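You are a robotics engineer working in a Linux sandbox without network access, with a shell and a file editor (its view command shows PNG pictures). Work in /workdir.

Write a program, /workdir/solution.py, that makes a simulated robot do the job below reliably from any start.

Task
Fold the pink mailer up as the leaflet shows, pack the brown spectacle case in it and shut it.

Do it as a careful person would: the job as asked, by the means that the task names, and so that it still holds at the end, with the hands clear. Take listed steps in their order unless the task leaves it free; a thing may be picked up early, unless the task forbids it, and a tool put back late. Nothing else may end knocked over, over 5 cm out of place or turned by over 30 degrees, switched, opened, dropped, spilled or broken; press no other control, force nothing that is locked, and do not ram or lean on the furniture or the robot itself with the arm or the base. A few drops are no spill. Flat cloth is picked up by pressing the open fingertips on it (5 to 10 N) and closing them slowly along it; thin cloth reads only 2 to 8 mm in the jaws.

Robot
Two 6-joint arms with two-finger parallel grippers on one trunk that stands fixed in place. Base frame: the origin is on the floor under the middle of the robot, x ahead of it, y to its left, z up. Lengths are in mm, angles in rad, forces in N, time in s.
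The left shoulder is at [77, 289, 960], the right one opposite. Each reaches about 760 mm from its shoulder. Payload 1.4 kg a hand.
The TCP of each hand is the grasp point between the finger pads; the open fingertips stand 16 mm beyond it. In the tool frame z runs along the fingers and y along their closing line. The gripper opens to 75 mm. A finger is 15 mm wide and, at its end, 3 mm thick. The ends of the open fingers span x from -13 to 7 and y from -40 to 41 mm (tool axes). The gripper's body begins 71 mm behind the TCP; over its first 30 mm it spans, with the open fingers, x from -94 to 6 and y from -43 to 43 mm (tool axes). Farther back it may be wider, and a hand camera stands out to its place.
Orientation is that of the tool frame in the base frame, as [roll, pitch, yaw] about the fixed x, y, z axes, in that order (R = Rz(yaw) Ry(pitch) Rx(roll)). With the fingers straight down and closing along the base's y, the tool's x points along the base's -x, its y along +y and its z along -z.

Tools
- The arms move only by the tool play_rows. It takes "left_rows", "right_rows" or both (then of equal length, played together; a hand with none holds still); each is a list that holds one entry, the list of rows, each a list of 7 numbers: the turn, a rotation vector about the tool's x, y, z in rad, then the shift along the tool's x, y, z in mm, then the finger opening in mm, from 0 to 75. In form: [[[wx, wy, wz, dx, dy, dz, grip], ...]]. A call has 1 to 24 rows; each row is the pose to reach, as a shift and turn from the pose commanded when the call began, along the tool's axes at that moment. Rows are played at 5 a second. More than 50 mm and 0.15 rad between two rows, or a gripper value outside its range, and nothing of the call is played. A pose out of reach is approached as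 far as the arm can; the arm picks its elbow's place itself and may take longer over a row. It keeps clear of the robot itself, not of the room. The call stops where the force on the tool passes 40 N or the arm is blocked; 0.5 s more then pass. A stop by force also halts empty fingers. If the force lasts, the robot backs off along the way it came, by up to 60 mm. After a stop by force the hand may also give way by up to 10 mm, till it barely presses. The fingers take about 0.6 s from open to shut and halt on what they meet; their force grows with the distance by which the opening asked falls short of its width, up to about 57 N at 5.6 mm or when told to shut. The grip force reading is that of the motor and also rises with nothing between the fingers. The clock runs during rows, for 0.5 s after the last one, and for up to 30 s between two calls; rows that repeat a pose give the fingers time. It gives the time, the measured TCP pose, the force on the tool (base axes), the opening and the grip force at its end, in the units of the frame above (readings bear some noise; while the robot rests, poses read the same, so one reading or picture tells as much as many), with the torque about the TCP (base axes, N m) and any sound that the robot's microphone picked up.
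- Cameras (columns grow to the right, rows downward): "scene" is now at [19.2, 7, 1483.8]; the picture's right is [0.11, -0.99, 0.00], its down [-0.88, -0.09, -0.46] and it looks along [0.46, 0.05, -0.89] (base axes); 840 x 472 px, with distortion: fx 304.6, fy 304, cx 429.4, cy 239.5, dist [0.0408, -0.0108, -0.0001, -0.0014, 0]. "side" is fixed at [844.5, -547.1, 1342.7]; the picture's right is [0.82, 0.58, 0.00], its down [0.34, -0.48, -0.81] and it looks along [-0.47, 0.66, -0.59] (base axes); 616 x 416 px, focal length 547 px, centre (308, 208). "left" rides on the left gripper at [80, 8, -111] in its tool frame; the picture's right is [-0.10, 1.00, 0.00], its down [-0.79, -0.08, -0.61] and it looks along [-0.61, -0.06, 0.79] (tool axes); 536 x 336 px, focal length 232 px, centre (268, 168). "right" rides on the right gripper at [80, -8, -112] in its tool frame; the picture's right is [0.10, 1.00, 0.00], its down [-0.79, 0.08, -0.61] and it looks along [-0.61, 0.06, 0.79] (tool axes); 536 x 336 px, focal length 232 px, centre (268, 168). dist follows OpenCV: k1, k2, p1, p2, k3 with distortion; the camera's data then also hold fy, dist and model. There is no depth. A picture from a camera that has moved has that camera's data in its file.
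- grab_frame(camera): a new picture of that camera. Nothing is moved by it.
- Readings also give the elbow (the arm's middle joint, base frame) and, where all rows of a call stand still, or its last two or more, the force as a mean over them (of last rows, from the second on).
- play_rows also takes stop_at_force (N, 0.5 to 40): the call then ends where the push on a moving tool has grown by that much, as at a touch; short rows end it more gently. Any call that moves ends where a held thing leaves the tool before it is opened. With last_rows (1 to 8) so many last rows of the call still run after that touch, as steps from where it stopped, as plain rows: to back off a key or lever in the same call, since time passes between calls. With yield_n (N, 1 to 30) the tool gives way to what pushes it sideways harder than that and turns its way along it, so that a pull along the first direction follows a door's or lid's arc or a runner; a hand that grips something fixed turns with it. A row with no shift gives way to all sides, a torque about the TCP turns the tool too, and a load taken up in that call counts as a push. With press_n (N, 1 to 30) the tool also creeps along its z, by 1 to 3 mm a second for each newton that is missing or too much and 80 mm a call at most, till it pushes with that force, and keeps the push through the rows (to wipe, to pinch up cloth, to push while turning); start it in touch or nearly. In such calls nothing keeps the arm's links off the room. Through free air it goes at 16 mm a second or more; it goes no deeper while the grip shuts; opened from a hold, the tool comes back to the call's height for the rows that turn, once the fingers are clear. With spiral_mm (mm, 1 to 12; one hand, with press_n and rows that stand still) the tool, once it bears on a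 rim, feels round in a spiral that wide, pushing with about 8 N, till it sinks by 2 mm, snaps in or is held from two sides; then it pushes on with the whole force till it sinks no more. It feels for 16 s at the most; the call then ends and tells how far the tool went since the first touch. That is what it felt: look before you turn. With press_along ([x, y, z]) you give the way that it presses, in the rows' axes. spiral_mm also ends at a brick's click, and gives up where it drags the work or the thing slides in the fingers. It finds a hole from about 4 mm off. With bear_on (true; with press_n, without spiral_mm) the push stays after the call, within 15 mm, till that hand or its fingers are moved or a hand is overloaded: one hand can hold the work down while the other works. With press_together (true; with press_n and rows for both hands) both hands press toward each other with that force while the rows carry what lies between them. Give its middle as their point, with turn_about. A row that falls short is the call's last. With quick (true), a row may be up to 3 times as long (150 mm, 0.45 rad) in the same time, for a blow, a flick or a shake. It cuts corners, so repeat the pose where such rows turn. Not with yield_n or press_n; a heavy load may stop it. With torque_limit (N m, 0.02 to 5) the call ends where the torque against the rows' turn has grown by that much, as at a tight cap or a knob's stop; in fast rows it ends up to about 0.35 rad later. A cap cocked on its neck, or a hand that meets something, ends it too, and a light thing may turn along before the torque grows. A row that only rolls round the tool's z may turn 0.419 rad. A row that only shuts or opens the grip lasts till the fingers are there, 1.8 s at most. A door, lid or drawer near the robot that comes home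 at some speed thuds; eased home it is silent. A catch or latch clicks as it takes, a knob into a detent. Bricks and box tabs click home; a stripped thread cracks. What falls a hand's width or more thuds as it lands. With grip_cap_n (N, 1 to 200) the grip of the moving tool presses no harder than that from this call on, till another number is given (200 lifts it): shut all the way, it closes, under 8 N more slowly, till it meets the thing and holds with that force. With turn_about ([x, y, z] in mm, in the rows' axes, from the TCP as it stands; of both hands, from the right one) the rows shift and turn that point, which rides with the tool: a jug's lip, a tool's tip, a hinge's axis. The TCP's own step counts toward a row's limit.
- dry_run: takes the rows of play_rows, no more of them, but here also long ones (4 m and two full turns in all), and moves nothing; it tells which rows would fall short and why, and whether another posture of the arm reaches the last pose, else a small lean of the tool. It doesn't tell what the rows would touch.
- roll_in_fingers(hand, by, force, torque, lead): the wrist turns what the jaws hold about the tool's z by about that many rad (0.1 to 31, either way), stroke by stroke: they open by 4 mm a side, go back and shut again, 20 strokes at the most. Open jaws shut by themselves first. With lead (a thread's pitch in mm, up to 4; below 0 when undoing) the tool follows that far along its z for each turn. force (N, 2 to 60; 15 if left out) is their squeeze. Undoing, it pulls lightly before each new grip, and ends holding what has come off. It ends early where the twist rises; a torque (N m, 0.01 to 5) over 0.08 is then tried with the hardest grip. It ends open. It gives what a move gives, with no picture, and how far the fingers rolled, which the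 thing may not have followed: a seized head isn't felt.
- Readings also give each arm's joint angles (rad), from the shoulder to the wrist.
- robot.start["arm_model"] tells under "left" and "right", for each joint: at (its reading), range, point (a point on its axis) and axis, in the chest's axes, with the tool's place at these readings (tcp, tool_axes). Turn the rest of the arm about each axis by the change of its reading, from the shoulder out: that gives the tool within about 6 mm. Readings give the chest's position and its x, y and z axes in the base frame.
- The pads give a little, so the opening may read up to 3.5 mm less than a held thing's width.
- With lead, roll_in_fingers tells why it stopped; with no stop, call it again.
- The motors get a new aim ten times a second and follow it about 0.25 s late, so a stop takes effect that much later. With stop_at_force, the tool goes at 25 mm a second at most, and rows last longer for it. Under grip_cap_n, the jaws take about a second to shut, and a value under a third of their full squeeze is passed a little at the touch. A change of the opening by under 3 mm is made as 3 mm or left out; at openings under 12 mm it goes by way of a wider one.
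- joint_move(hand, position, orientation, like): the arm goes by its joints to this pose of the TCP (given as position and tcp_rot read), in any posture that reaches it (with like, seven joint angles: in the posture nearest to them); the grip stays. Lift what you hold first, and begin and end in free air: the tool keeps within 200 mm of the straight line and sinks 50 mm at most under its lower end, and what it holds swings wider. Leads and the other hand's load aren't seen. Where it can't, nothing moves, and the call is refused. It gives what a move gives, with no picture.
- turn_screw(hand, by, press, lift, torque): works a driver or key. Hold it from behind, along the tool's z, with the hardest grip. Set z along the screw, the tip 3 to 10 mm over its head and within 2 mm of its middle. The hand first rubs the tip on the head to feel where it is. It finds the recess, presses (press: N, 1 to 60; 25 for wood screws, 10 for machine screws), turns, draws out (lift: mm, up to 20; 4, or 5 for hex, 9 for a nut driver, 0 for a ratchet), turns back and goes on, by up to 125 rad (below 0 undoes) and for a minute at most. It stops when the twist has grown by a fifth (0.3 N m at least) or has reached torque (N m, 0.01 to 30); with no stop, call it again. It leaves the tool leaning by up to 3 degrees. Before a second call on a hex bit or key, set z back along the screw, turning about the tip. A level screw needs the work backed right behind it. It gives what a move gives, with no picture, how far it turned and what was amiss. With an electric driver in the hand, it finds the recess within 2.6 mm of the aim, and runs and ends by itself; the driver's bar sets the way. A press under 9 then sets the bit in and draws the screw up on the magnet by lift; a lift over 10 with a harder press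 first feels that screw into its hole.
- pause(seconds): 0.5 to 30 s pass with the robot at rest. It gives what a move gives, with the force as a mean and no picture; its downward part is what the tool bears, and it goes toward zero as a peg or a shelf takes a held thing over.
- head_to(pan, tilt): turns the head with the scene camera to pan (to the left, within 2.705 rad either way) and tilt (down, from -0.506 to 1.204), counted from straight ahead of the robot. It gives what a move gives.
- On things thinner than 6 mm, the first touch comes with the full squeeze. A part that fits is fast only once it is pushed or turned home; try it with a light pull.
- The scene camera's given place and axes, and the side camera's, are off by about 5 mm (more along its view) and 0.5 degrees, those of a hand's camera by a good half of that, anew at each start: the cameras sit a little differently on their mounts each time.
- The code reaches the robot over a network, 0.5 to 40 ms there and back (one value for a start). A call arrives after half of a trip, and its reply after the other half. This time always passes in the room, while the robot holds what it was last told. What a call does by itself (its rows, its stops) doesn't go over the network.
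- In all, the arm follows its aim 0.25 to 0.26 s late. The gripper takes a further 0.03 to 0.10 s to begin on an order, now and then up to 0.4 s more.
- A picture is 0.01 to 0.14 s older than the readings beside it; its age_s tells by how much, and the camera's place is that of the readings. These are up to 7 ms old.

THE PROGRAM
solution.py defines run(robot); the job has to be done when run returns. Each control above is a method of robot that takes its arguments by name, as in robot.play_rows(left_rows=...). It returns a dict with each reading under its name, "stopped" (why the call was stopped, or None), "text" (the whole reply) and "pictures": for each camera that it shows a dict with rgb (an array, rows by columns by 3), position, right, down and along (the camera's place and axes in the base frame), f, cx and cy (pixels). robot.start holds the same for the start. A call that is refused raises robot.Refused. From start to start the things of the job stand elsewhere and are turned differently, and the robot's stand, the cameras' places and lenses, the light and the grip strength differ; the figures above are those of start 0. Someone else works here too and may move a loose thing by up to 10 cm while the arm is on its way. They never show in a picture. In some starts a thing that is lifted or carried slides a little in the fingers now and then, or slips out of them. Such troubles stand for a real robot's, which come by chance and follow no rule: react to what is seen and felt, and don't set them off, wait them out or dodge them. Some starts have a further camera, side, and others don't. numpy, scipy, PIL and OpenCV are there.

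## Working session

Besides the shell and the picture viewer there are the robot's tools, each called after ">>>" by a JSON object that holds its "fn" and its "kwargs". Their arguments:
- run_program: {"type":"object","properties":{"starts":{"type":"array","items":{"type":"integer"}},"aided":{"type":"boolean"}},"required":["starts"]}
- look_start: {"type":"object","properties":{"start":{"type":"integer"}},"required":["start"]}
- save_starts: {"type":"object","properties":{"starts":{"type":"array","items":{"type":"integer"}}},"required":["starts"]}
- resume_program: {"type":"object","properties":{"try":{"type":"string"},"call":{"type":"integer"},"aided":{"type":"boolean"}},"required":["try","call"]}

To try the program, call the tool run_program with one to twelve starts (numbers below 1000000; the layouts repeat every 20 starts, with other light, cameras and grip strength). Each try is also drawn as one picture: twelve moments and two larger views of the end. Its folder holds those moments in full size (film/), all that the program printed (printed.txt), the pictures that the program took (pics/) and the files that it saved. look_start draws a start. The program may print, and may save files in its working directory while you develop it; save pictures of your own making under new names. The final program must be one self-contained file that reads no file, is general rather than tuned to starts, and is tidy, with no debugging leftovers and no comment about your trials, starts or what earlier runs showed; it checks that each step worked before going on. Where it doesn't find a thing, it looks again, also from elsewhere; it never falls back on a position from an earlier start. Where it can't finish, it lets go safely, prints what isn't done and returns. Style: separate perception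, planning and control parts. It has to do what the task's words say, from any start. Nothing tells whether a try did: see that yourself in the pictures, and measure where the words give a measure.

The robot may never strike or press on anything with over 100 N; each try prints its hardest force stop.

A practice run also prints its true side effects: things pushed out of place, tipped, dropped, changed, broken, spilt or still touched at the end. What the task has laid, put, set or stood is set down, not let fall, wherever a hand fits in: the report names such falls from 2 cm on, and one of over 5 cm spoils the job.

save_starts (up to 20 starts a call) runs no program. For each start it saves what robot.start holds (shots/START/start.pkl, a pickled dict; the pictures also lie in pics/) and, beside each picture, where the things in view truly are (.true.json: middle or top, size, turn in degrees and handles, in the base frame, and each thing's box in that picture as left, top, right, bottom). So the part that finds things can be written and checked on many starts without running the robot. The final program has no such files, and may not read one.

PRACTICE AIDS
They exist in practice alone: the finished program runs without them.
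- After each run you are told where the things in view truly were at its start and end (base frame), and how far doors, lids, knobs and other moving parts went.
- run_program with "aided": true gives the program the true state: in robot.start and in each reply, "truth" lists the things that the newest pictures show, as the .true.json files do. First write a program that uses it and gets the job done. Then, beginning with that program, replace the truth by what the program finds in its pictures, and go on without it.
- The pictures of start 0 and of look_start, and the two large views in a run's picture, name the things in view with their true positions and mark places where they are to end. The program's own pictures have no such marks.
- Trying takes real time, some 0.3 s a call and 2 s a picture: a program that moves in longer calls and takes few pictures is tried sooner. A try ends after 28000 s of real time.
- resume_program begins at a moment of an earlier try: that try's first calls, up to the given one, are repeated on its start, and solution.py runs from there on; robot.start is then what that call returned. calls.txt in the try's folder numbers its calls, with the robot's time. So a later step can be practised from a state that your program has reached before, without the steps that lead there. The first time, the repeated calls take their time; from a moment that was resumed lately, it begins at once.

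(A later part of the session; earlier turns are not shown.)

```bash
cd /workdir/src; cat p1_maths.py p2_model.py p3_arm.py
```

```text
"""Fold a roll-end mailer, pack a spectacle case in it and shut it, with two arms.

Lengths are in mm, forces in N; angles are in degrees, but for the joints (rad).
The mailer's frame has its origin on the table under the middle of the base,
x toward the mailer's right, y toward its lid and z up.
"""
import re
from itertools import product

import cv2
import numpy as np
from scipy.ndimage import binary_fill_holes, distance_transform_edt, map_coordinates
from scipy.optimize import least_squares
from scipy.spatial.transform import Rotation

# ------------------------------------------------------------------ maths

X, Y, Z = np.eye(3)


def unit(v):
    v = np.asarray(v, float)
    return v / np.linalg.norm(v)


def cos(degrees):
    return np.cos(np.radians(degrees))


def sin(degrees):
    return np.sin(np.radians(degrees))


def rotation(vector):
    """The matrix of a rotation vector in rad."""
    return cv2.Rodrigues(np.asarray(vector, float))[0]


def turn(axis, degrees):
    return rotation(np.asarray(axis) * np.radians(degrees))


def rotation_vector(matrix):
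    return Rotation.from_matrix(matrix).as_rotvec()


def pose(matrix, position):
    result = np.eye(4)
    result[:3, :3], result[:3, 3] = matrix, position
    return result


def inverse(frame):
    return pose(frame[:3, :3].T, -frame[:3, :3].T @ frame[:3, 3])


def apply(frame, points):
    return np.asarray(points, float) @ frame[:3, :3].T + frame[:3, 3]


def nudge(change):
    """The pose for a turn (three values in degrees) and a shift (three values)."""
    return pose(rotation(np.radians(change[:3])), change[3:6])


def difference(a, b):
    """The nudge that leads from pose a to pose b."""
    step = inverse(a) @ b
    return np.r_[np.degrees(rotation_vector(step[:3, :3])), step[:3, 3]]


def between(a, b, share):
    return a @ nudge(difference(a, b) * share)


def bearing(vector):
    return np.degrees(np.arctan2(vector[1], vector[0]))


def heading(frame):
    return bearing(frame[:3, 0])


def wrap(degrees):
    return (degrees + 180) % 360 - 180


# ------------------------------------------------------------------ the mailer

TABLE_Z = 740.0
BOARD = 2.8


def on_table(x, y, yaw):
    return pose(turn(Z, yaw), [x, y, TABLE_Z])


def blank_panels():
    """name: (parent, a point on the crease, way out from the crease, outline), all flat."""
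    def mirrored(half):
        return half + [(-x, y) for x, y in half[::-1]]

    notch = [(10 * sin(a), -108 + 10 * cos(a)) for a in (15, 40, 65, 90)]
    tuck = [(84, 217.5), (84, 242), (82, 251), (77, 257.5), (70, 261.5), (62, 262.5)]
    ear = [(95, 58.5), (146, 59), (149, 62), (149, 90), (137, 98), (124, 104), (95, 106.5)]
    wing = [(87.5, 110.5), (100, 115), (111, 124), (124, 142), (130.5, 159), (130.5, 196),
            (87.5, 211)]
    panels = {
        "base": (None, 0 * X, 0 * X, mirrored([(98, -56.5), (98, 56.5)])),
        "front": ("base", -56.5 * Y, -Y, mirrored(notch + [(95, -108), (95, -56.5)])),
        "back": ("base", 56.5 * Y, Y, mirrored([(95, 56.5), (95, 107.5)])),
        "lid": ("back", 107.5 * Y, Y, mirrored([(87.5, 107.5), (87.5, 217.5)])),
        "tuck": ("lid", 217.5 * Y, Y, mirrored(tuck)),
    }
    for side, s in (("left", -1), ("right", 1)):
        def add(name, parent, x, outline, t=1):
            outline = [(s * a, t * b) for a, b in outline][::s * t]
            panels[f"{side} {name}"] = (parent, s * x * X, s * X, outline)

        add("outer", "base", 98, [(98, -56.5), (149.5, -56.5), (149.5, 56.5), (98, 56.5)])
        add("top", f"{side} outer", 149.5, [(149.5, -55), (156.5, -54), (156.5, 54), (149.5, 55)])
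        add("inner", f"{side} top", 156.5,
            [(156.5, -54), (206.5, -51.5), (206.5, 51.5), (156.5, 54)])
        add("front ear", "front", 95, ear, -1)
        add("back ear", "back", 95, ear)
        add("wing", "lid", 87.5, wing)
    return panels


PANELS = blank_panels()
NAMES = list(PANELS)
CASE = np.array([150, 52, 32.0])
BLANK_REACH = 280


def panel_poses(angles):
    """Takes each panel's flat coordinates (z from mid-board) into the mailer's frame."""
    poses = {"base": pose(np.eye(3), Z * BOARD / 2)}
    for name, (parent, crease, out, _) in PANELS.items():
        if parent:
            fold = turn((out[1], -out[0], 0), angles.get(name, 0))
            poses[name] = poses[parent] @ pose(fold, crease - fold @ crease)
    return np.array(list(poses.values()))


def crease_lines(poses):
    """A point on each panel's crease and the axis that it folds about, in the poses' frame."""
    points = np.array([apply(p, panel[1]) for p, panel in zip(poses, PANELS.values())])
    axes = np.array([p[:3, :3] @ np.cross(panel[2], Z) for p, panel in zip(poses, PANELS.values())])
    return points, axes


def carries(name, other):
    """Whether folding the first panel moves the other one."""
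    return other is not None and (other == name or carries(name, PANELS[other][0]))


CARRIES = np.array([[carries(name, other) for other in NAMES] for name in NAMES])


def crease_moment(name, angle, rest):
    """About what it takes (N mm) to hold a crease at an angle; it keeps a set past 9 degrees."""
    stiffness = 1.2 if "ear" in name else 2.5 if " " in name else 5.5
    return stiffness * (angle - max(rest, 0.545 * (angle - 9)))


def blank_map():
    """The flat blank at 2 px a mm, each panel drawn with its index, -1 around it."""
    labels = np.full((4 * BLANK_REACH,) * 2, -1, np.int32)
    for index, panel in enumerate(PANELS.values()):
        corners = np.round((np.array(panel[3]) + BLANK_REACH) * 2).astype(np.int32)
        cv2.fillPoly(labels, [corners], index)
    return labels


def blank_edges():
    """Points along every panel's outline: panel index, place and outward normal."""
    indices, points, normals = [], [], []
    for index, panel in enumerate(PANELS.values()):
        corners = np.c_[panel[3], np.zeros(len(panel[3]))]
        for a, b in zip(corners, np.roll(corners, -1, 0)):
            count = max(1, int(np.linalg.norm(b - a) / 4))
            for share in (np.arange(count) + 0.5) / count:
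                indices.append(index)
                points.append(a + (b - a) * share)
                normals.append(unit(np.cross(b - a, Z)))
    return np.array(indices), np.array(points), np.array(normals)


BLANK_MAP = blank_map()
EDGE_PANEL, EDGE_POINT, EDGE_NORMAL = blank_edges()


def panel_at(points):
    """The panel index at flat coordinates, -1 off the blank."""
    cells = np.clip(np.round((points[..., :2] + BLANK_REACH) * 2), 0, len(BLANK_MAP) - 1)
    cells = cells.astype(int)
    return BLANK_MAP[cells[..., 1], cells[..., 0]]


def first_hit(poses, eye, points):
    """For sight lines from the eye through the points: the first panel met, or -1."""
    nearest, hit = np.full(len(points), np.inf), np.full(len(points), -1)
    for index, frame in enumerate(poses):
        local = inverse(frame)
        start = apply(local, eye)
        way = apply(local, points) - start
        depth = (np.sign(start[2]) * BOARD / 2 - start[2]) / np.where(way[:, 2] == 0, 1e-9, way[:, 2])
        met = (depth > 0) & (depth < nearest) & (panel_at(start + way * depth[:, None]) == index)
        nearest[met], hit[met] = depth[met], index
    return hit


# ------------------------------------------------------------------ the arms' model

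SIDES = {"left": 1, "right": -1}
OPEN = 75.0
TIP = np.array([2.0, 0, 16])
APEXES = np.array([[4.3, -40.2, 16], [4.3, 40.2, 16]])
STIFFNESS = np.array([80, 80, 80, 10, 10, 10.0])
BACKLASH = np.radians([0.14, 0.05, 0.03, 0.04, 0.07, 0.05])


class Arm:
    """Kinematics of one arm, with the errors that its own camera has shown."""
    JOINTS = [0, 1, 3, 4, 5, 6]
    ERROR_SPREAD = np.array([0.8, 0.8, 0.8, 2, 2, 4, 0.3, 0.3, 0.3, 2, 2, 4])

    def __init__(self, start, side):
        model = start["arm_model"][side]
        chest = pose(np.array(start["chest axes"]).T, start["chest position"])
        self.side = side
        self.home = np.array(model["at"])[self.JOINTS]
        self.limits = np.array(model["range"])[self.JOINTS].T + [[0.05], [-0.05]]
        self.points = apply(chest, np.array(model["point"])[self.JOINTS])
        self.axes = [unit(chest[:3, :3] @ model["axis"][j]) for j in self.JOINTS]
        tool = Rotation.from_matrix(np.array(model["tool_axes"]).T).as_matrix()
        self.tool = chest @ pose(tool, model["tcp"])
        self.errors = np.zeros(len(self.ERROR_SPREAD))
        self.mount = inverse(read_pose(start, side)) @ camera_pose(start["pictures"][side])

    def chain(self, joints):
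        """The tool's pose, and a point on each joint's axis with its direction."""
        frame, points, axes = np.eye(4), [], []
        for point, axis, angle in zip(self.points, self.axes, joints - self.home):
            points.append(apply(frame, point))
            axes.append(frame[:3, :3] @ axis)
            step = rotation(axis * angle)
            frame = frame @ pose(step, point - step @ point)
        return frame @ self.tool, np.array(points), np.array(axes)

    def jacobian(self, joints):
        frame, points, axes = self.chain(joints)
        return frame, np.vstack([np.cross(axes, frame[:3, 3] - points).T, axes.T])

    def true_pose(self, joints):
        return self.chain(joints + np.radians(self.errors[:6]))[0]

    def true_mount(self):
        return self.mount @ nudge(self.errors[6:])

    def true_camera(self, joints):
        return self.true_pose(joints) @ self.true_mount()

    def solve(self, goal, joints, true=True):
        """The joint readings nearest to the given ones for a pose, and by how much they miss."""
        weights = np.array([1, 1, 1, 200, 200, 200.0])
        for _ in range(40):
            frame, jacobian = self.jacobian(joints + true * np.radians(self.errors[:6]))
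            miss = weights * np.r_[goal[:3, 3] - frame[:3, 3],
                                   rotation_vector(goal[:3, :3] @ frame[:3, :3].T)]
            if np.linalg.norm(miss) < 0.05:
                break
            jacobian = jacobian * weights[:, None]
            step = np.linalg.solve(jacobian.T @ jacobian + 25 * np.eye(6), jacobian.T @ miss)
            joints = np.clip(joints + step * min(1, 0.4 / np.abs(step).max()), *self.limits)
        return joints, np.linalg.norm(miss)

    def read_joints(self, reading):
        joints = np.array(reading[f"{self.side}_joint angles"])[self.JOINTS]
        return self.solve(read_pose(reading, self.side), joints, true=False)[0]


def read_pose(reading, side):
    return pose(Rotation.from_euler("xyz", reading[f"{side}_tcp_rot"]).as_matrix(),
                reading[f"{side}_position"])


def camera_pose(picture):
    axes = np.c_[picture["right"], picture["down"], picture["along"]]
    return pose(Rotation.from_matrix(axes).as_matrix(), picture["position"])


def finger_corners(side, opening):
    """The hull of one finger in the tool's frame; side is +1 or -1 along its y."""
    sections = ((16, -2, 2.5), (0, -15, 6), (-20, -33, 14), (-40, -59, 22), (-56, -92, 28))
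    return np.array([(x, side * (opening / 2 + y), z)
                     for z, back, thick in sections for x in (back, 8) for y in (0, thick)])


PALM = np.array([(x, y, z) for x in (-100, 10) for y in (-45, 45) for z in (-56, -90)])
CAMERA_BODY = np.array([(x, y, z) for x in (55, 100) for y in (-30, 30) for z in (-84, -135)])
```

```bash
cd /workdir/src; cat p4_vision.py
```

```text
# ------------------------------------------------------------------ perception


def image_of(picture, points):
    """The pixels at which points in the camera's frame show."""
    depth = np.maximum(points[..., 2], 1)
    x, y = points[..., 0] / depth, points[..., 1] / depth
    if "dist" in picture:
        k1, k2, p1, p2 = picture["dist"][:4]
        r2 = np.minimum(x * x + y * y, 4)
        gain = 1 + k1 * r2 + k2 * r2 * r2
        x, y = (x * gain + 2 * p1 * x * y + p2 * (r2 + 2 * x * x),
                y * gain + p1 * (r2 + 2 * y * y) + 2 * p2 * x * y)
    return np.stack([picture["cx"] + picture["f"] * x,
                     picture["cy"] + picture.get("fy", picture["f"]) * y], -1) - 0.5


class View:
    """One picture with its camera."""

    def __init__(self, picture, camera, table_colour=None):
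        self.picture, self.camera, self.slack = picture, camera, np.full(6, 1e-3)
        self.rgb = cv2.GaussianBlur(picture["rgb"].astype(np.float32), (0, 0), 0.7) + 4
        self.chroma = np.log(self.rgb[..., [0, 2]] / self.rgb[..., [1]])
        self.free = np.ones(self.rgb.shape[:2], np.uint8)
        self.table_colour = self.find_table_colour() if table_colour is None else table_colour
        red, blue = np.moveaxis(self.chroma - self.table_colour, -1, 0)
        self.red, self.blue = red, blue
        self.pink = np.clip(np.minimum(red / 0.2, blue / 0.13), 0, 1).astype(np.float32)
        dark = (self.rgb[..., 1] < 0.4 * np.percentile(self.rgb[..., 1], 90)) & (red < 0.15)
        dark = cv2.morphologyEx(dark.astype(np.uint8), cv2.MORPH_OPEN, np.ones((5, 5)))
        self.free[cv2.dilate(dark, np.ones((3, 3))) > 0] = 0

    def project(self, points):
        return image_of(self.picture, apply(inverse(self.camera), points))

    def hide(self, points):
        """Leaves out the part of the picture that the hull of the points covers."""
        local = apply(inverse(self.camera), points)
        local = local[local[:, 2] > 10]
        if len(local) > 2:
            hull = cv2.convexHull(np.round(image_of(self.picture, local)).astype(np.int32))
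            cv2.fillConvexPoly(self.free, hull, 0)
            cv2.polylines(self.free, [hull], True, 0, 7)

    @staticmethod
    def sample(image, pixels, outside=0.0):
        return map_coordinates(image, [pixels[..., 1], pixels[..., 0]], order=1, cval=outside)

    def from_above(self, image, height=0.0):
        """The image as a map of the table, one cell for each point of GRID."""
        return self.sample(image.astype(np.float32), self.project(GRID + Z * height))

    def find_table_colour(self):
        green = self.from_above(self.rgb[..., 1])
        lit = green > 0.6 * np.percentile(green[green > 0], 90)
        colours = np.stack([self.from_above(self.chroma[..., k])[lit] for k in (0, 1)], -1)
        colours = colours[np.abs(colours - [0.06, -0.14]).max(1) < 0.16]
        return np.median(colours, 0)


CELL = 4.0
GRID = np.stack(np.meshgrid(np.arange(-100, 1000, CELL), np.arange(-560, 700, CELL), [TABLE_Z],
                            indexing="ij"), -1)[:, :, 0]


def cell_of(points):
    return (points[..., :2] - GRID[0, 0, :2]) / CELL


def find_blank(view, yaws=range(-180, 180, 3)):
    """Matches the flat blank's shape on the table: its frame and the share of it that is seen."""
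    pink = view.from_above(view.pink * view.free, BOARD)
    bare = view.from_above((np.hypot(view.red, view.blue) < 0.1) & (view.rgb[..., 1] > 70)
                           & (view.free > 0), BOARD)
    span = np.arange(-BLANK_REACH - 20, BLANK_REACH + 21, CELL)
    around = np.stack(np.meshgrid(span, span, [0], indexing="ij"), -1)[:, :, 0]
    best = (-np.inf, None)
    for yaw in yaws:
        inside = (panel_at(around @ turn(Z, yaw)) >= 0).astype(np.float32)
        ring = cv2.dilate(inside, np.ones((11, 11))) - inside
        score = (cv2.filter2D(pink, -1, inside - ring, borderType=cv2.BORDER_CONSTANT)
                 - cv2.filter2D(bare, -1, inside, borderType=cv2.BORDER_CONSTANT)) / inside.sum()
        if score.max() > best[0]:
            x, y, _ = GRID[np.unravel_index(score.argmax(), score.shape)]
            best = (score.max(), on_table(x, y, yaw))
    return best[1], best[0]


class Outline:
    """The mailer's edges that a view should show, for a guess at its frame and angles."""

    def __init__(self, view, frame, angles):
        poses = panel_poses(angles)
        eye = apply(inverse(frame), view.camera[:3, 3])
        facing = np.sign([apply(inverse(p), eye)[2] for p in poses])
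        flat = EDGE_POINT + Z * BOARD / 2 * facing[EDGE_PANEL, None]

        def place(points):
            return place_points(poses, EDGE_PANEL, points)

        def show(points):
            return view.project(apply(frame, place(points)))

        pixels = show(flat)
        along = show(flat + 0.5 * np.cross(Z, EDGE_NORMAL)) - pixels
        normals = along[:, ::-1] * [1, -1] / (np.linalg.norm(along, axis=1)[:, None] + 1e-9)
        spread = ((show(flat + 0.5 * EDGE_NORMAL) - pixels) * normals).sum(1) * 2
        normals *= np.sign(spread)[:, None]
        mm_a_pixel = 1 / np.maximum(np.abs(spread), 0.02)[:, None]
        ahead = apply(inverse(view.camera) @ frame, place(flat))[:, 2] > 20
        seen = (ahead & (np.abs(spread) > 0.1) & (view.sample(view.free, pixels) > 0)
                & (first_hit(poses, eye, place(flat - EDGE_NORMAL)) == EDGE_PANEL))
        behind = np.maximum(*[first_hit(poses, eye, place(flat + EDGE_NORMAL * (1 + k * mm_a_pixel)))
                              for k in (1, 3)])
        self.panel, self.flat, self.behind = EDGE_PANEL[seen], flat[seen], behind[seen]
        self.pixels, self.normals = pixels[seen], normals[seen]


def place_points(poses, panels, points):
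    return np.einsum("nij,nj->ni", poses[panels, :3, :3], points) + poses[panels, :3, 3]


def find_pink_rims(view, pixels, normals, reach):
    """Along each normal, the step from pink to something else: whether found, and how far off."""
    steps = np.arange(-reach - 3, reach + 3.1, 0.5)
    line = pixels[:, None] + normals[:, None] * steps[:, None]
    pink, free = view.sample(view.pink, line), view.sample(view.free, line)
    tint = view.sample(view.rgb[..., 0] - view.rgb[..., 1] * np.exp(view.table_colour[0]), line)
    inner, outer = (pink[:, :-12] + pink[:, 2:-10]) / 2, (pink[:, 12:] + pink[:, 10:-2]) / 2
    usable = (inner > 0.65) & (outer < 0.45) & (free[:, :-12] > 0) & (free[:, 12:] > 0)
    fall = np.maximum(tint[:, 5:-7] - tint[:, 7:-5], 0) * usable
    offsets = steps[6:-6]
    best = (fall * np.exp(-0.5 * (offsets / reach) ** 2)).argmax(1)
    fall = np.maximum(tint[:, 5:-7] - tint[:, 7:-5], 0) * (np.abs(offsets - offsets[best, None]) <= 2)
    found = usable[np.arange(len(best)), best] & (fall.max(1) > 2.5)
    return found, (fall ** 2 * offsets).sum(1) / ((fall ** 2).sum(1) + 1e-9)


class Fit:
    """Lays the mailer's outline on one or more views.

    spread is how far its frame may be off (turns, then shifts, in its own axes);
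    loose names the angles to fit as well, each with how far it may be off.
    """

    def __init__(self, views, frame, angles, spread, loose=None, reaches=(16, 8, 4, 2.5)):
        self.views, self.start, self.guess, self.loose = views, frame, angles, loose or {}
        spread = np.concatenate([spread, list(self.loose.values())] + [v.slack for v in views])
        self.x = np.zeros(len(spread))
        self.place()
        for reach in reaches:
            matches = [self.match(k, reach) for k in range(len(views))]
            for _ in range(4):
                parts = [self.misses(k, *match[:4]) for k, match in enumerate(matches)]
                miss, slopes = (np.concatenate(part) for part in zip(*parts))
                weighted = slopes.T / (max(reach / 4, 1.0) ** 2 + (2 * miss) ** 2)
                self.information = weighted @ slopes
                self.x -= np.linalg.solve(self.information + np.diag(spread ** -2.0),
                                          weighted @ miss + self.x / spread ** 2)
                self.place()
        self.share = (np.abs(miss) < 1.2).sum() / max(sum(match[4] for match in matches), 50)
        self.doubt = np.sqrt(np.diag(np.linalg.inv(self.information + np.diag(spread ** -2.0))))

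    def place(self):
        frame, folds, cameras = np.split(self.x, [6, 6 + len(self.loose)])
        self.frame = self.start @ nudge(frame)
        self.angles = {**self.guess, **{name: self.guess.get(name, 0) + change
                                        for name, change in zip(self.loose, folds)}}
        self.poses = panel_poses(self.angles)
        self.cameras = [view.camera @ nudge(change)
                        for view, change in zip(self.views, cameras.reshape(-1, 6))]

    def match(self, k, reach):
        """The outline's points that are found in a view, where, and how many were sought."""
        view = self.views[k]
        outline = Outline(view, view.camera @ inverse(self.cameras[k]) @ self.frame, self.angles)
        rim = np.flatnonzero(outline.behind < 0)
        found, offsets = find_pink_rims(view, outline.pixels[rim], outline.normals[rim], reach)
        use = rim[found]
        goals = outline.pixels[use] + outline.normals[use] * offsets[found, None]
        return outline.panel[use], outline.flat[use], goals, outline.normals[use], len(rim)

    def misses(self, k, panels, flat, goals, normals):
        """By how many pixels the matched points are off, and how that changes with the fit."""
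        def off(points):
            return ((image_of(self.views[k].picture, points) - goals) * normals).sum(1)

        def twist(points, gradient):
            return np.c_[np.radians(np.cross(points, gradient)), gradient]

        points, seen_from = place_points(self.poses, panels, flat), inverse(self.cameras[k]) @ self.frame
        local = apply(seen_from, points)
        gradient = np.stack([off(local + 0.1 * e) - off(local) for e in (X, Y, Z)], -1) / 0.1
        slopes = np.zeros((len(points), len(self.x)))
        slopes[:, :6] = twist(points, gradient @ seen_from[:3, :3])
        creases, axes = crease_lines(self.poses)
        for column, j in enumerate(map(NAMES.index, self.loose), 6):
            slopes[:, column] = CARRIES[j, panels] * np.radians(
                np.cross(points - creases[j], slopes[:, 3:6]) @ axes[j])
        first = 6 + len(self.loose) + 6 * k
        slopes[:, first:first + 6] = -twist(local, gradient)
        return off(local), slopes


def find_table(view, frame):
    """A map of how far inside the table's top each point of GRID lies."""
    green = view.from_above(view.rgb[..., 1])
    bare = view.from_above(np.hypot(view.red, view.blue) < 0.09) > 0.5
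    covered = view.from_above((view.pink > 0.3) | (view.red > 0.25)) > 0.5
    top = (bare & (green > 0.55 * np.percentile(green[bare], 80))) | covered
    top = cv2.morphologyEx(top.astype(np.uint8), cv2.MORPH_CLOSE, np.ones((4, 4)))
    labels = cv2.connectedComponents(cv2.morphologyEx(top, cv2.MORPH_OPEN, np.ones((9, 9))))[1]
    top = binary_fill_holes(labels == labels[tuple(cell_of(frame[:3, 3]).astype(int))])
    return distance_transform_edt(top) * CELL


def least_margin(table, points):
    return map_coordinates(table, cell_of(points).T, order=1).min()


def case_hull():
    """Points on the spectacle case, whose edges are rounded."""
    ball = [(cos(a) * cos(b), sin(a) * cos(b), sin(b))
            for a in range(0, 360, 30) for b in range(-90, 91, 30)]
    return np.array([Z * CASE[2] / 2 + np.sign(np.round(p, 3) + 1e-4) * (CASE / 2 - 11)
                     + np.multiply(p, 11) for p in ball])


CASE_HULL = case_hull()


def find_case(view, near=None):
    """The spectacle case's frame on the table, fitted to a brown patch; None if none fits."""
    brown = ((view.red > 0.26) & (view.blue < -0.06) & (view.free > 0)).astype(np.uint8)
    brown = cv2.morphologyEx(brown, cv2.MORPH_CLOSE, np.ones((5, 5)))
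    count, labels = cv2.connectedComponents(brown)
    cells = view.sample(labels, np.round(view.project(GRID + Z * CASE[2] / 2)))
    ways = np.array([(cos(a), sin(a)) for a in range(0, 360, 10)])
    best = (np.inf, None)
    for label in range(1, count):
        spots = GRID[cells == label][:, :2]
        if not 0.6 < len(spots) * CELL ** 2 / (CASE[0] * CASE[1]) < 3:
            continue
        if near is not None and np.linalg.norm(spots.mean(0) - near[:2]) > 200:
            continue
        extent = (np.argwhere(labels == label)[:, ::-1] @ ways.T).max(0)

        def misses(x):
            return (view.project(apply(on_table(*x), CASE_HULL)) @ ways.T).max(0) - extent

        along = np.linalg.svd(spots - spots.mean(0), full_matrices=False)[2][0]
        x = least_squares(misses, [*spots.mean(0), bearing(along)], loss="soft_l1").x
        scale = np.linalg.norm(on_table(*x)[:3, 3] - view.camera[:3, 3]) / view.picture["f"]
        miss = np.abs(misses(x)).mean() * scale
        if miss < min(best[0], 7):
            best = (miss, on_table(*x))
    return best[1]


def find_apexes(arm, pictures):
    """The pixels at which the open fingers' dark tips end in the hand's own pictures."""
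    grey = np.median([picture["rgb"].mean(-1) for picture in pictures], 0)
    steps = np.stack(np.meshgrid(*[np.arange(-14, 14.1, 0.25)] * 2), -1)
    apexes = []
    for guess in image_of(pictures[0], apply(inverse(arm.mount), APEXES)):
        patch = View.sample(grey, guess + steps)
        dark = steps[patch < np.percentile(patch, [3, 70]).mean()]
        top = dark[dark[:, 1] < dark[:, 1].min() + 1.5]
        apexes.append(guess + [top[:, 0].mean(), top[:, 1].min()])
    return np.array(apexes)


class Sighting:
    """The flat blank as a hand's camera saw it."""

    def __init__(self, joints, view, fit):
        self.joints, self.picture = joints, view.picture
        self.blank = inverse(view.camera) @ fit.frame
        doubt = (4 * np.linalg.inv(fit.information[:6, :6] + 1e-6 * np.eye(6))
                 + np.diag([0.15] * 3 + [0.7] * 3) ** 2)
        self.weight = np.linalg.cholesky(np.linalg.inv(doubt)).T


def calibrate(arms, sightings, frame):
    """Finds both arms' errors from their sightings of the blank, and returns its frame."""
    apexes = {side: find_apexes(arm, [s.picture for s in sightings[side]])
              for side, arm in arms.items()}

    def misses(x):
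        now, result = frame @ nudge(np.r_[0, 0, x[:3], 0]), [x[:3] / [3, 10, 10]]
        for (side, arm), errors in zip(arms.items(), x[3:].reshape(2, -1)):
            arm.errors = errors
            tips = image_of(sightings[side][0].picture, apply(inverse(arm.true_mount()), APEXES))
            result += [errors / arm.ERROR_SPREAD, (tips - apexes[side]).ravel() / 0.5]
            result += [s.weight @ difference(s.blank, inverse(arm.true_camera(s.joints)) @ now)
                       for s in sightings[side]]
        return np.concatenate(result)

    guess = np.zeros(3 + 2 * len(Arm.ERROR_SPREAD))
    best = least_squares(misses, guess, loss="soft_l1", f_scale=2, max_nfev=15).x
    return frame @ nudge(np.r_[0, 0, best[:3], 0]), np.sqrt(np.mean(misses(best) ** 2))
```

```bash
cd /workdir/src; cat dbg.py dbg_run.py x_a.py x_b.py chk.py dry.py; cat /workdir/last; /workdir/last | cut -c1-260
```

```text
import pickle, time
np.set_printoptions(suppress=True, linewidth=200)
LOG = []
TRUE_NAMES = {'front wall': 'front', 'back wall': 'back', 'lid': 'lid', 'tuck flap': 'tuck'}
for _s in SIDES:
    TRUE_NAMES.update({f'{_s} outer wall': f'{_s} outer', f'{_s} wall top': f'{_s} top', f'{_s} inner wall': f'{_s} inner', f'{_s} front ear': f'{_s} front ear', f'{_s} back ear': f'{_s} back ear', f'{_s} lid wing': f'{_s} wing'})
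def true_frame(truth):
    m = [t for t in truth or [] if t['name'] == 'pink mailer']
    return on_table(*m[0]['centre'][:2], m[0]['yaw']) if m else None
MID = {n: np.r_[(np.min(p[3], 0) + np.max(p[3], 0)) / 2, 0] for n, p in PANELS.items()}
def true_angles(truth):
    seen = {TRUE_NAMES[t['name'][12:]]: t for t in truth or [] if t['name'][12:] in TRUE_NAMES and 'now' in t}
    A = {k: t['now'] for k, t in seen.items()}; F = true_frame(truth)
    stale = [n for n in NAMES[1:] if n not in A and any(carries(n, k) for k in seen)]
    if stale and F is not None:
        old = TRUTH.get('A', {})
        def res(x):
            P = panel_poses({**A, **dict(zip(stale, x))})
            return np.r_[np.concatenate([apply(F @ P[NAMES.index(k)], MID[k]) - t['centre'] for k, t in seen.items()]), .02 * (x - [old.get(n, 0) for n in stale])]
        A.update(zip(stale, least_squares(res, [old.get(n, 0) + .1 for n in stale]).x))
    return A
def slim(r): return {k: v for k, v in r.items() if k not in ('pictures', 'text', 'truth')}
def dump(robot): pickle.dump(dict(log=LOG, start=robot.start), open('log.pkl', 'wb'))
TRUTH = {}
SHORT = {n: ''.join(w[0] for w in n.split()).upper() if ' ' in n else n for n in NAMES}
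def rep(b, side, label, point=TIP, cams=('side',)):
    h = b.hands
    for c in cams:
        r = b.robot.grab_frame(camera=c); TRUTH['F'] = true_frame(r['truth']) if true_frame(r['truth']) is not None else TRUTH.get('F')
        TRUTH.setdefault('A', {}).update(true_angles(r['truth']))
    if not cams:
        t = h.reading.get('truth'); TRUTH.setdefault('A', {}).update(true_angles(t))
        if true_frame(t) is not None: TRUTH['F'] = true_frame(t)
    G = inverse(b.frame); T = G @ h.tool(side); want = G @ h.arms[side].true_pose(h.goal[side]); d = difference(b.frame, TRUTH['off'] @ TRUTH['F'])
    print(f"{label:8s}{side[0]} t{h.reading['clock']:.0f} tip", apply(T, point).round(0), 'err', (apply(T, point) - apply(want, point)).round(0), 'rot', round(np.linalg.norm(difference(want, T)[:3])), 'f', (G[:3, :3] @ h.reading[side + '_contact_force']).round(0),
          f"w{h.width(side):.0f}/{h.reading[side + '_grasp_force']:.0f}N", 'box', d[2:5].round(0), ' '.join(f'{SHORT[k]}={v:.0f}' for k, v in TRUTH['A'].items() if abs(v) > 1.5))
def state(b, name='state', quiet=False):
    h = b.hands
    d = dict(clock=h.reading['clock'], frame=b.frame, angles=b.angles, table_colour=b.table_colour, errors={s: a.errors for s, a in h.arms.items()}, mounts={s: a.mount for s, a in h.arms.items()}, arms={s: vars(a) for s, a in h.arms.items()},
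             hands={k: getattr(h, k) for k in 'commanded sense aim goal load opening'.split()}, truth=dict(TRUTH), extra={k: v for k, v in vars(b).items() if k not in ('robot', 'hands', 'shot', 'views', 'arms')})
    pickle.dump(d, open(name + '.pkl', 'wb')); quiet or print('STATE', name, 'clock', h.reading['clock'])
class Counted:
    def __init__(s, robot): s._r = robot
    def __getattr__(s, k):
        a = getattr(s._r, k)
        if k in ('start', 'Refused'): return a
        def f(*x, **y):
            TRUTH['calls'] = TRUTH.get('calls', 0) + 1
            return a(*x, **y)
        return f
def restore(robot, path, call=None, cls=None):
    robot = Counted(robot)
    d = pickle.load(open(path, 'rb')); cls = cls or Aided; b = cls.__new__(cls); h = Hands.__new__(Hands)
    ref = Hands(type('R', (), dict(start=pickle.load(open('/workdir/shots/0/start.pkl', 'rb'))))); vars(h).update(vars(ref))
    h.robot, h.reading = robot, robot.start; vars(h).update(d['hands'])
    for s in SIDES: vars(h.arms[s]).update(d['arms'][s])
    vars(b).update(d['extra']); b.robot, b.hands, b.arms = robot, h, h.arms; TRUTH.update(d['truth']); TRUTH['calls'] = call or TRUTH['calls']
    assert abs(d.get('clock', robot.start['clock']) - robot.start['clock']) < .3, 'wrong call'
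    return b
def fmt(A): return ' '.join(f'{SHORT[k]}={v:.0f}' for k, v in A.items() if abs(v) > 1.5)
class Aided(Bench):
    """frame by vision, angles by truth; logs each look"""
    def __init__(self, robot): Bench.__init__(self, Counted(robot))
    def view(self, camera):
        v = Bench.view(self, camera); t = self.shot.get('truth')
        TRUTH.setdefault('A', {}).update(true_angles(t)); TRUTH['T'] = t
        if true_frame(t) is not None: TRUTH['F'] = true_frame(t)
        for c in t or []:
            if c['name'] == 'brown spectacle case': TRUTH['C'] = c
        return v
    def survey(self):
        Bench.survey(self); TRUTH['off'] = self.frame @ inverse(TRUTH['F'])
    def estimate(self, views, shift):
        before = self.frame, dict(self.angles)
        if 'side' in self.robot.start['pictures'] or TRUTH.get('side', 1):
            try: TRUTH['A'].update(true_angles(self.robot.grab_frame(camera='side')['truth']))
            except self.robot.Refused: TRUTH['side'] = 0; TRUTH['calls'] -= 1
        self.angles = dict(TRUTH['A']); self.frame = ref = TRUTH['off'] @ TRUTH['F']
        fit = Bench.estimate(self, views, 5)
        n = TRUTH['n'] = TRUTH.get('n', 0) + 1
        pickle.dump(dict(views=[(v.picture, v.camera, v.table_colour, v.free) for v in views], before=before, frame=self.frame, angles=self.angles, truth=TRUTH['T']), open(f'look{n:02d}.pkl', 'wb'))
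        print(f"LOOK{n} call {TRUTH.get('calls')} t{self.hands.reading['clock']:.0f} at {self.frame[0,3]:.0f},{self.frame[1,3]:.0f},{heading(self.frame):.0f} moved", difference(before[0], self.frame)[2:5].round(0), 'vs', difference(ref, self.frame)[2:5].round(0), f'{fit.share:.2f}', fmt(self.angles))
        state(self, f's{n:02d}', quiet=True)
        return fit
def _on_step(h, side, frame, way, extra):
    if not TRUTH.get('verbose') or not way.drive.any(): return
    t = h.reading.get('truth'); A = TRUTH.setdefault('A', {}); old = dict(A); A.update(true_angles(t))
    if true_frame(t) is not None: TRUTH['F'] = true_frame(t)
    p = apply(inverse(frame) @ h.tool(side), way.point)
    print(f"  {side[0]}", p.round(0), 'err', (p - way.place()).round(0), f'F{np.linalg.norm(way.force):.0f}{extra:+.0f}', 'box', difference(frame, TRUTH['off'] @ TRUTH['F'])[2:5].round(0), ' '.join(f'{SHORT[k]}={v:.0f}' for k, v in A.items() if abs(v - old.get(k, 0)) > .7))
Hands.on_step = _on_step

def _on_reply(h):
    extra = [l for l in h.reading['text'].split('\n') if not l.startswith(('clock', 'left_', 'right_', 'chest', 'head', 'left joints', 'right joints', 'stops so far'))]
    if extra: print('  !!', f"t{h.reading['clock']:.0f}", extra)
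Hands.on_reply = _on_reply

import builtins
def print(*a, **k):
    with open('out.txt', 'a') as f: builtins.print(*a, **k, file=f)
def run(robot):
    b = Aided(robot); b.survey()
    try:
        work = work_frame(b.table); print('work', work[:2, 3])
        slide_case(b, apply(work, [314, 104, 0]))
        slide_blank(b, work)
        for k in range(3):
            if b.angles.get('front', 0) < 15: lift_flap(b, 'left', (-40, -56.5), -Y, 51.5, 180, 20, 36)
        lift_flap(b, 'left', (-149.5, 0), -X, 57, 270, 12, 45)
        lift_flap(b, 'right', (149.5, 0), X, 57, 270, 15, 45)
        TRUTH['verbose'] = 1
        raise_back_wall(b)
        raise_front_wall(b)
    except Trouble as e: print('TROUBLE', e)
def run(robot):
    b = restore(robot, '/workdir/runs/035_start0/s12.pkl')
    try:
        TRUTH['verbose'] = 1
        crease_side_wall(b, 'right')
        close_side_wall(b, 'right')
    except Trouble as e: print('TROUBLE', e)
exec(open('/workdir/src/lib.py').read())
from scipy.spatial import ConvexHull
ST0=pickle.load(open('/workdir/shots/0/start.pkl','rb'))
def box_(x,y,z): return np.array([(a,b,c) for a in x for b in y for c in z],float)
def dense(V,step=14):
    H=ConvexHull(V);P=[V]
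    for a,b in {tuple(sorted((s[i],s[(i+1)%3]))) for s in H.simplices for i in range(3)}:
        n=int(np.linalg.norm(V[a]-V[b])/step)
        if n:P.append(V[a]+(V[b]-V[a])*((np.arange(n)+1)/(n+1))[:,None])
    return np.vstack(P),np.unique(H.equations.round(4),axis=0)
_c={}
def parts(side,op):
    k=(side,round(op/4))
    if k not in _c:
        y=8*SIDES[side]
        _c[k]=[dense(V) for V in(finger_corners(1,op),finger_corners(-1,op),PALM.astype(float),box_((-82,-5),(-32,32),(-90,-190)),box_((55,100),(y-22,y+22),(-84,-135)),box_((-5,55),(-20,20),(-95,-130)))]
    return _c[k]
_lk,_X=pickle.load(open('/workdir/dev/spheres.pkl','rb'));_m=(_X[:,3]>13);_lk,_X=_lk[_m],_X[_m]
def spheres(ch):
    T,P,A=ch;z=T[:3,2]
    def fr(o,x,y): x=unit(x);y=unit(y-x*(y@x));return pose(np.c_[x,y,np.cross(x,y)],o)
    Fs=np.array([T,fr(P[5],A[4],np.cross(z,A[4])),fr(P[3],A[4],A[3]),fr(P[3],P[3]-P[2],A[3])])
    C=np.einsum('kij,kj->ki',Fs[_lk,:3,:3],_X[:,:3])+Fs[_lk,:3,3]
    return np.vstack([C,P[3],P[4],P[5],(P[4]+P[5])/2]),np.r_[_X[:,3],38,34,34,34]
def sdist(side,op,T,pts,skip=None):
    L=apply(inverse(T),pts)
    return np.min([(L@E[:,:3].T+E[:,3]).max(1) for k,(_,E) in enumerate(parts(side,op)) if k!=skip],0)
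_g=np.stack(np.meshgrid(np.arange(-210,211,7.),np.arange(-110,265,7.),[0.],indexing='ij'),-1).reshape(-1,3);_l=panel_at(_g)
PP=np.vstack([_g[_l>=0],EDGE_POINT]);PL=np.r_[_l[_l>=0],EDGE_PANEL]
def check(F,ways,angles,q0=None,ignore=()):
    """ways {side: Way in box frame} -> dict of clearances"""
    out={};geo={};q={}
    pts=place_points(panel_poses(angles),PL,PP)
    for s,w in ways.items():
        arm=ARMS[s];q[s],miss=arm.solve(F@w.tool,(q0 or Q0)[s]);ch=arm.chain(q[s]);op=w.opening or 0
        out[s[0]+'lim']=np.degrees(min((q[s]-arm.limits[0]).min(),(arm.limits[1]-q[s]).min(),2.95-q[s][2],q[s][2]-.35)) if miss<1 else -miss
        P=apply(F@w.tool,np.vstack([p for p,_ in parts(s,op)]));C,R=spheres(ch);geo[s]=(P,C,R,op,F@w.tool)
        beam=lambda p:np.linalg.norm(np.maximum(np.c_[p[:,0]-185,p[:,2]-845],0),axis=1)+np.minimum(np.maximum(p[:,0]-185,p[:,2]-845),0)
        out[s[0]+'beam']=min(beam(P).min(),(beam(C)-R).min())
        leaf=lambda p:np.maximum((545+max(F[1,3]+20,0)*1.05+.5*(p[:,2]-740)-p@INWARD)*.9,p[:,2]-1060)
        out[s[0]+'leaf']=min(leaf(P).min(),(leaf(C)-R).min())
        loc=apply(inverse(F@w.tool),P);out[s[0]+'tab']=min(P[loc[:,2]<-10,2].min(),(C[:,2]-R).min())-740
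        d=np.minimum(sdist(s,op,w.tool,pts,(0 if w.point[1]>0 else 1) if getattr(w,'skip',0) else None),(np.linalg.norm(apply(F,pts)[:,None]-C,axis=2)-R).min(1))-1.4
        for i,n in enumerate(NAMES):
            if n not in ignore and n!='base' and abs(pts[PL==i,2]).max()>4 and d[PL==i].min()<8: out[s[0]+':'+n]=d[PL==i].min()
    if len(geo)==2:
        a,b=geo['left'],geo['right']
        out['arms']=min(sdist('left',a[3],a[4],b[0]).min(),sdist('right',b[3],b[4],a[0]).min(),(sdist('left',a[3],a[4],b[1])-b[2]).min(),(sdist('right',b[3],b[4],a[1])-a[2]).min(),(np.linalg.norm(a[1][:,None]-b[1],axis=2)-a[2][:,None]-b[2]).min())
    return out,q
ARMS={s:Arm(ST0,s) for s in SIDES};Q0={s:ARMS[s].home for s in SIDES}
def report(name,frames,steps,ignore=()):
    """steps: list of (ways, angles)"""
    print('==',name)
    for F in frames:
        worst={};q=None
        for k,(ways,angles) in enumerate(steps):
            o,qq=check(F,ways,angles,q,ignore);q={**Q0,**(q or {}),**qq}
            for key,v in o.items():
                if key not in worst or v<worst[key][0]: worst[key]=(v,k)
        print(f'  ({F[0,3]:.0f},{F[1,3]:.0f},{heading(F):.0f})',' '.join(f'{key}={v:.0f}@{k}' for key,(v,k) in worst.items() if v<25))
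from scipy.optimize import minimize
FR=[on_table(410,-25,-70),on_table(425,85,-70)]
def margin(frames,steps,ignore,cap=22):
    v=[]
    for F in frames:
        q=None
        for ways,angles in steps:
            o,qq=check(F,ways,angles,q,ignore);q={**Q0,**(q or {}),**qq}
            v+=[x*(2.5 if ':' in k else 2 if 'tab' in k else 1) for k,x in o.items() if not any(k.endswith(i) for i in ignore)]
    v=np.minimum(np.array(v),cap+20);return -6*np.log(np.exp(-np.maximum(v,-60)/6).sum())
def optimise(name,build,x0,scale,ignore=(),frames=None,n=120,pen=lambda x:0):
    frames=frames or FR;x=np.array(x0,float);sc=np.array(scale,float);rng=np.random.default_rng(0)
    f=lambda x:margin(frames,build(x),ignore)-pen(x);best=f(x);s=1.
    for k in range(n):
        y=x+sc*s*rng.normal(size=len(x))*(rng.random(len(x))<.5);v=f(y)
        if v>best:x,best,s=y,v,min(s*1.3,1.5)
        else:s=max(s*.95,.25)
    report(f'{name} {x.round(0).astype(int).tolist()} {best:.0f}',frames,build(x),ignore);return x
exec(open('/workdir/src/chk.py').read())
import inspect
def checkq(F,q,ops,angles):
    out={};geo={};pts=place_points(panel_poses(angles),PL,PP)
    for s in q:
        arm=ARMS[s];ch=arm.chain(q[s]);op=ops[s];T=ch[0]
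        out[s[0]+'lim']=np.degrees(min((q[s]-arm.limits[0]).min(),(arm.limits[1]-q[s]).min(),2.95-q[s][2],q[s][2]-.35))
        P=apply(T,np.vstack([p for p,_ in parts(s,op)]));C,R=spheres(ch);geo[s]=(P,C,R,op,T)
        beam=lambda p:np.linalg.norm(np.maximum(np.c_[p[:,0]-185,p[:,2]-845],0),axis=1)+np.minimum(np.maximum(p[:,0]-185,p[:,2]-845),0)
        out[s[0]+'beam']=min(beam(P).min(),(beam(C)-R).min())
        leaf=lambda p:np.maximum((545+max(F[1,3]+20,0)*1.05+.5*(p[:,2]-740)-p@INWARD)*.9,p[:,2]-1060)
        out[s[0]+'leaf']=min(leaf(P).min(),(leaf(C)-R).min())
        loc=apply(inverse(T),P);out[s[0]+'tab']=min(P[loc[:,2]<-10,2].min(),(C[:,2]-R).min())-740
        d=np.minimum(sdist(s,op,inverse(F)@T,pts),(np.linalg.norm(apply(F,pts)[:,None]-C,axis=2)-R).min(1))-1.4
        for i,n in enumerate(NAMES):
            if abs(pts[PL==i,2]).max()>4: out[s[0]+':'+SHORT[n]]=d[PL==i].min()
    a,b=geo['left'],geo['right']
    out['arms']=min(sdist('left',a[3],a[4],b[0]).min(),sdist('right',b[3],b[4],a[0]).min(),(sdist('left',a[3],a[4],b[1])-b[2]).min(),(sdist('right',b[3],b[4],a[1])-a[2]).min(),(np.linalg.norm(a[1][:,None]-b[1],axis=2)-a[2][:,None]-b[2]).min())
    return out
class DryHands(Hands):
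    def joints(s,side): return s.goal[side] if hasattr(s,'goal') else s.arms[side].home
    def width(s,side): return s.opening[side] or getattr(s,'fakew',50)
    def on_step(s,*a): pass
    def play(s,paths,**o):
        fr=[f for f in inspect.stack(0) if 'p8_' in f.filename or 'p9_' in f.filename];key=(fr[0].function,fr[0].lineno) if fr else ('?',0)
        if key!=s.key: s.flush();s.key=key
        n=max(map(len,paths.values()))
        for k in range(n):
            for side,p in paths.items(): s.goal[side],s.load[side],s.opening[side]=p[max((k+1)*len(p)//n-1,0)]
            s.n+=1
            if k%2 and k<n-1: continue
            A={**s.b.angles,**(fr[0].frame.f_locals.get('rests',{}) if fr else {})}
            for kk,v in checkq(s.b.frame,s.goal,s.opening,A).items():
                if kk[0] in [x[0] for x in paths] or kk=='arms':
                    if kk not in s.worst or v<s.worst[kk][0]: s.worst[kk]=(v,s.n)
    def flush(s):
        t=' '.join(f'{k}={v:.0f}@{n}' for k,(v,n) in s.worst.items() if v<(8 if ':' in k else 12 if 'tab' in k or 'lim' in k else 20))
        if t: print(f'  {s.key[0]}:{s.key[1]} n{s.n}',t)
        s.worst={};s.n=0
class Dry(Bench):
    def __init__(b,F,angles):
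        b.hands=h=DryHands(type('R',(),dict(start=ST0)));h.b=b;h.key=None;h.worst={};h.n=0;b.arms=h.arms;b.frame=F;b.angles=dict(angles);b.watching=set(SIDES)
        t=apply(F,[0,40,20])
        for s in SIDES: h.goal[s]=lookout_joints(b.arms[s],t,LOOKOUTS[s])
    def look(b,*a,**k):
        b.angles.update(getattr(b,'after',{}));b.withdraw(*SIDES);b.hands.flush()
def rep(*a,**k): pass
def dry(f,angles,*a,after={},frames=None,**k):
    for F in frames or [on_table(410,-20,-74),on_table(428,90,-68)]:
        print(f'== {f.__name__} {a} ({F[0,3]:.0f},{F[1,3]:.0f},{heading(F):.0f})');b=Dry(F,{**dict.fromkeys(NAMES[1:],0),**angles});b.after=after
        try: f(b,*a,**k)
        except Trouble as e: print('TROUBLE',e,b.hands.key)
        b.hands.flush()
#!/bin/sh
d=$(ls -d /workdir/runs/* | tail -1); echo $d; cat $d/out.txt; tail -5 $d/printed.txt 2>/dev/null
/workdir/runs/044_start0
  r [193.  -2.   4.] err [-3. -2. -3.] F1-1 box [ 0. -0.  1.] RI=21 front=68
  r [179.   0.  12.] err [7. 0. 6.] F4+1 box [ 0. -0.  1.] RI=32 RT=3 RO=4
  r [157.  -4.   6.] err [-5. -4. -5.] F2-0 box [ 0. -0.  1.] RT=5 RO=10
  r [154.  -3.  14.] err [ 1. -3. -5.] F4-1 box [ 0. -0.  1.] RT=6 RO=18
  r [150.  -2.  22.] err [ 6. -2. -3.] F4-1 box [ 0. -0.  1.] RI=29 RO=27
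  r [145.  -1.  25.] err [ 6. -1. -2.] F4-1 box [ 0. -0.  1.] RI=26 RT=5 RO=34
  r [142.  -0.  25.] err [ 3. -0. -2.] F2-1 box [ 0. -0.  1.] RI=24 RT=4 RO=36
  !! t626 ['stopped in row 1 (right hand): the held thing left the tool; the commanded pose is now the measured one']
  r [137.   1.  27.] err [-2.  1. -0.] F2-1 box [ 0. -5.  2.] LO=1 RI=16 RT=15 RO=34
clamp   r t629 tip [134.   1.  28.] err [-5.  1.  1.] rot 2 f [-1. -1.  0.] w2/52N box [ 0. -6.  1.] LI=17 LFE=80 RFE=83 LBE=82 RT=24 RO=36 front=68 RBE=80 back=64
crease  r t630 tip [135.   2.  27.] err [-9.  2.  4.] rot 2 f [ 0.  2. -0.] w2/51N box [ 0. -8.  2.] LI=17 LFE=80 RI=3 RFE=83 LBE=82 RT=35 RO=37 front=68 RBE=80 back=64
crease  r t631 tip [140.   1.  18.] err [-7.  1.  3.] rot 2 f [ 2. -1.  4.] w2/52N box [ 0. -8.  2.] LI=17 LFE=80 RI=5 RFE=83 LBE=82 RT=58 RO=24 front=68 RBE=80 back=64
crease  r t632 tip [143.   1.  11.] err [-6.  1.  3.] rot 2 f [ 1. -1.  6.] w2/51N box [ 0. -8.  2.] LI=17 LFE=80 RI=6 RFE=83 LBE=82 RT=79 RO=12 front=68 RBE=80 back=64
crease  r t633 tip [142.   1.   7.] err [-7.  1.  3.] rot 2 f [ 2. -1.  7.] w2/52N box [ 0. -8.  1.] LI=17 LFE=80 RI=10 RFE=83 LBE=82 RT=90 RO=7 front=68 RBE=80 back=64
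crease  r t634 tip [144.   0.  15.] err [-4.  0.  1.] rot 1 f [-1.  1. -1.] w2/52N box [ 0. -5. -0.] LI=17 LFE=80 RI=6 RFE=83 LBE=82 RT=80 RO=16 front=68 RBE=80 back=64
crease  r t636 tip [140.  -0.  26.] err [-3. -0.  0.] rot 1 f [-1.  2. -3.] w2/51N box [ 0. -5. -0.] LI=17 LFE=80 RI=4 RFE=83 LBE=82 RT=62 RO=27 front=68 RBE=80 back=64
open    r t638 tip [117.   1.  46.] err [-0.  1.  0.] rot 0 f [-1. -2.  0.] w62/0N box [ -1. -17.   2.] LI=17 LFE=80 RI=16 RFE=82 LBE=82 RT=45 RO=17 front=68 RBE=80 back=64
  r [128.   2.  29.] err [-7.  2.  6.] F2-2 box [ -1. -26.   3.] lid=1
  r [126.  -0.  31.] err [-2. -0. -1.] F2-2 box [ -2. -30.   3.] lid=-0
  r [117.  -1.  38.] err [-2. -1. -0.] F2-2 box [ -3. -40.   5.] 
  r [108.  -2.  42.] err [-1. -2. -0.] F2-2 box [ -4. -49.   6.] 
  r [100.  -2.  44.] err [-1. -2. -0.] F2-2 box [ -5. -58.   7.] 
  r [93. -1. 44.] err [-2. -1. -0.] F2-2 box [ -6. -65.   8.] 
LOOK13 call 412 t655 at 406,48,-81 moved [ -5. -63.   8.] vs [0. 2. 0.] 0.85 LI=17 LFE=80 RI=16 RFE=82 LBE=81 RT=45 RO=18 front=68 RBE=80 back=64
pin     l t666 tip [-105.  -15.   25.] err [ -9. -15. -16.] rot 7 f [0. 0. 0.] w22/0N box [-0. -2. -0.] LI=17 LFE=50 RI=16 RFE=82 LBE=81 RT=45 RO=17 front=69 RBE=80 back=64
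  r [132.   5.  26.] err [-5.  5.  6.] F2-2 box [ 2. -9.  2.] LFE=60 LO=3 lid=6
  r [128.  -0.  32.] err [ 0. -0. -1.] F2-1 box [  1. -13.  -2.] LFE=67 LO=5 RO=19
  r [113.  -1.  41.] err [-2. -1.  0.] F2-2 box [ -2. -45.   0.] LO=1 RO=17 lid=-1
  r [101.  -3.  43.] err [ 1. -3. -1.] F2-2 box [ -3. -57.   2.] 
  r [94.  3. 56.] err [-6.  3.  9.] F1+0 box [ -3. -64.   4.] RO=19
  r [98. -5. 43.] err [-2. -5. -3.] F1-0 box [ -3. -66.   4.] RO=17
  r [94. -1. 46.] err [-6. -1.  2.] F1+0 box [ -3. -66.   4.] 
  r [96. -7. 33.] err [-4. -7. -5.] F2-1 box [ -3. -66.   4.] 
  r [94. -5. 25.] err [-6. -5. -5.] F3-2 box [ -3. -66.   4.] 
  r [94. -2. 22.] err [-6. -2. -2.] F3-3 box [ -3. -66.   4.] 
squeeze r t684 tip [120.  -1.  22.] err [-7. -1. -2.] rot 1 f [ 0. -1.  1.] w2/32N box [  1. -67.  -8.] LI=17 LFE=67 RI=20 RFE=82 LBE=81 RT=51 RO=17 front=69 RBE=80 back=65
squeeze r t686 tip [120.  -1.  22.] err [-7. -1. -2.] rot 1 f [-0. -2.  1.] w2/32N box [  1. -67.  -8.] LI=17 LFE=67 RI=20 RFE=82 LBE=81 RT=51 RO=17 front=69 RBE=80 back=65
open    r t688 tip [120.  -1.  22.] err [-7. -1. -2.] rot 1 f [ 1. -2.  0.] w30/0N box [  1. -67.  -8.] LI=17 LFE=67 RI=17 RFE=82 LBE=81 RT=45 RO=16 front=69 RBE=80 back=65
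LOOK14 call 442 t698 at 388,112,-80 moved [  1. -66.  -8.] vs [0. 1. 0.] 0.85 LI=17 LFE=67 RI=17 RFE=82 LBE=81 RT=45 RO=16 front=69 RBE=80 back=65
```

```bash
cd /workdir/runs/044_start0; ls . film pics | head -80; sed -n 375,415p calls.txt | cut -c1-220; head -30 printed.txt
```

```text
.:
calls.txt
film
film.png
look13.pkl
look14.pkl
out.txt
pics
printed.txt
s13.pkl
s14.pkl
solution.py

film:
00_601s.png
01_601s.png
02_633s.png
03_633s.png
04_655s.png
05_655s.png
06_690s.png
07_690s.png
08_698s.png
09_698s.png
10_698s.png
11_698s.png

pics:
430_side.json
430_side.png
446_side.json
446_side.png
455_side.json
455_side.png
466_left.json
466_left.png
467_right.json
467_right.png
468_scene.json
468_scene.png
469_side.json
469_side.png
474_side.json
474_side.png
488_side.json
488_side.png
490_side.json
490_side.png
492_side.json
492_side.png
497_left.json
497_left.png
498_right.json
498_right.png
499_scene.json
499_scene.png
500_side.json
500_side.png
375 603.7 s play_rows
376 607.3 s play_rows
377 610.4 s play_rows
378 614.4 s play_rows
379 616.5 s play_rows
380 617.9 s play_rows
381 619.2 s play_rows
382 620.2 s play_rows
383 621.4 s play_rows
384 622.8 s play_rows
385 623.6 s play_rows
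386 624.8 s play_rows
387 626.2 s play_rows
388 627.1 s play_rows
389 628.9 s play_rows
390 628.9 s grab_frame
391 630.2 s play_rows
392 631.1 s play_rows
393 632.1 s play_rows
394 633.2 s play_rows
395 634.3 s play_rows
396 635.5 s play_rows
397 638.0 s play_rows
398 638.1 s grab_frame
399 639.0 s play_rows
400 640.0 s play_rows
401 640.9 s play_rows
402 641.9 s play_rows
403 642.9 s play_rows
404 643.6 s play_rows
405 646.8 s play_rows
406 650.1 s play_rows
407 650.9 s joint_move
408 654.6 s play_rows
409 654.7 s grab_frame
410 654.8 s grab_frame
411 654.8 s grab_frame
412 654.9 s grab_frame
413 657.4 s play_rows
414 661.4 s play_rows
415 663.7 s play_rows
```

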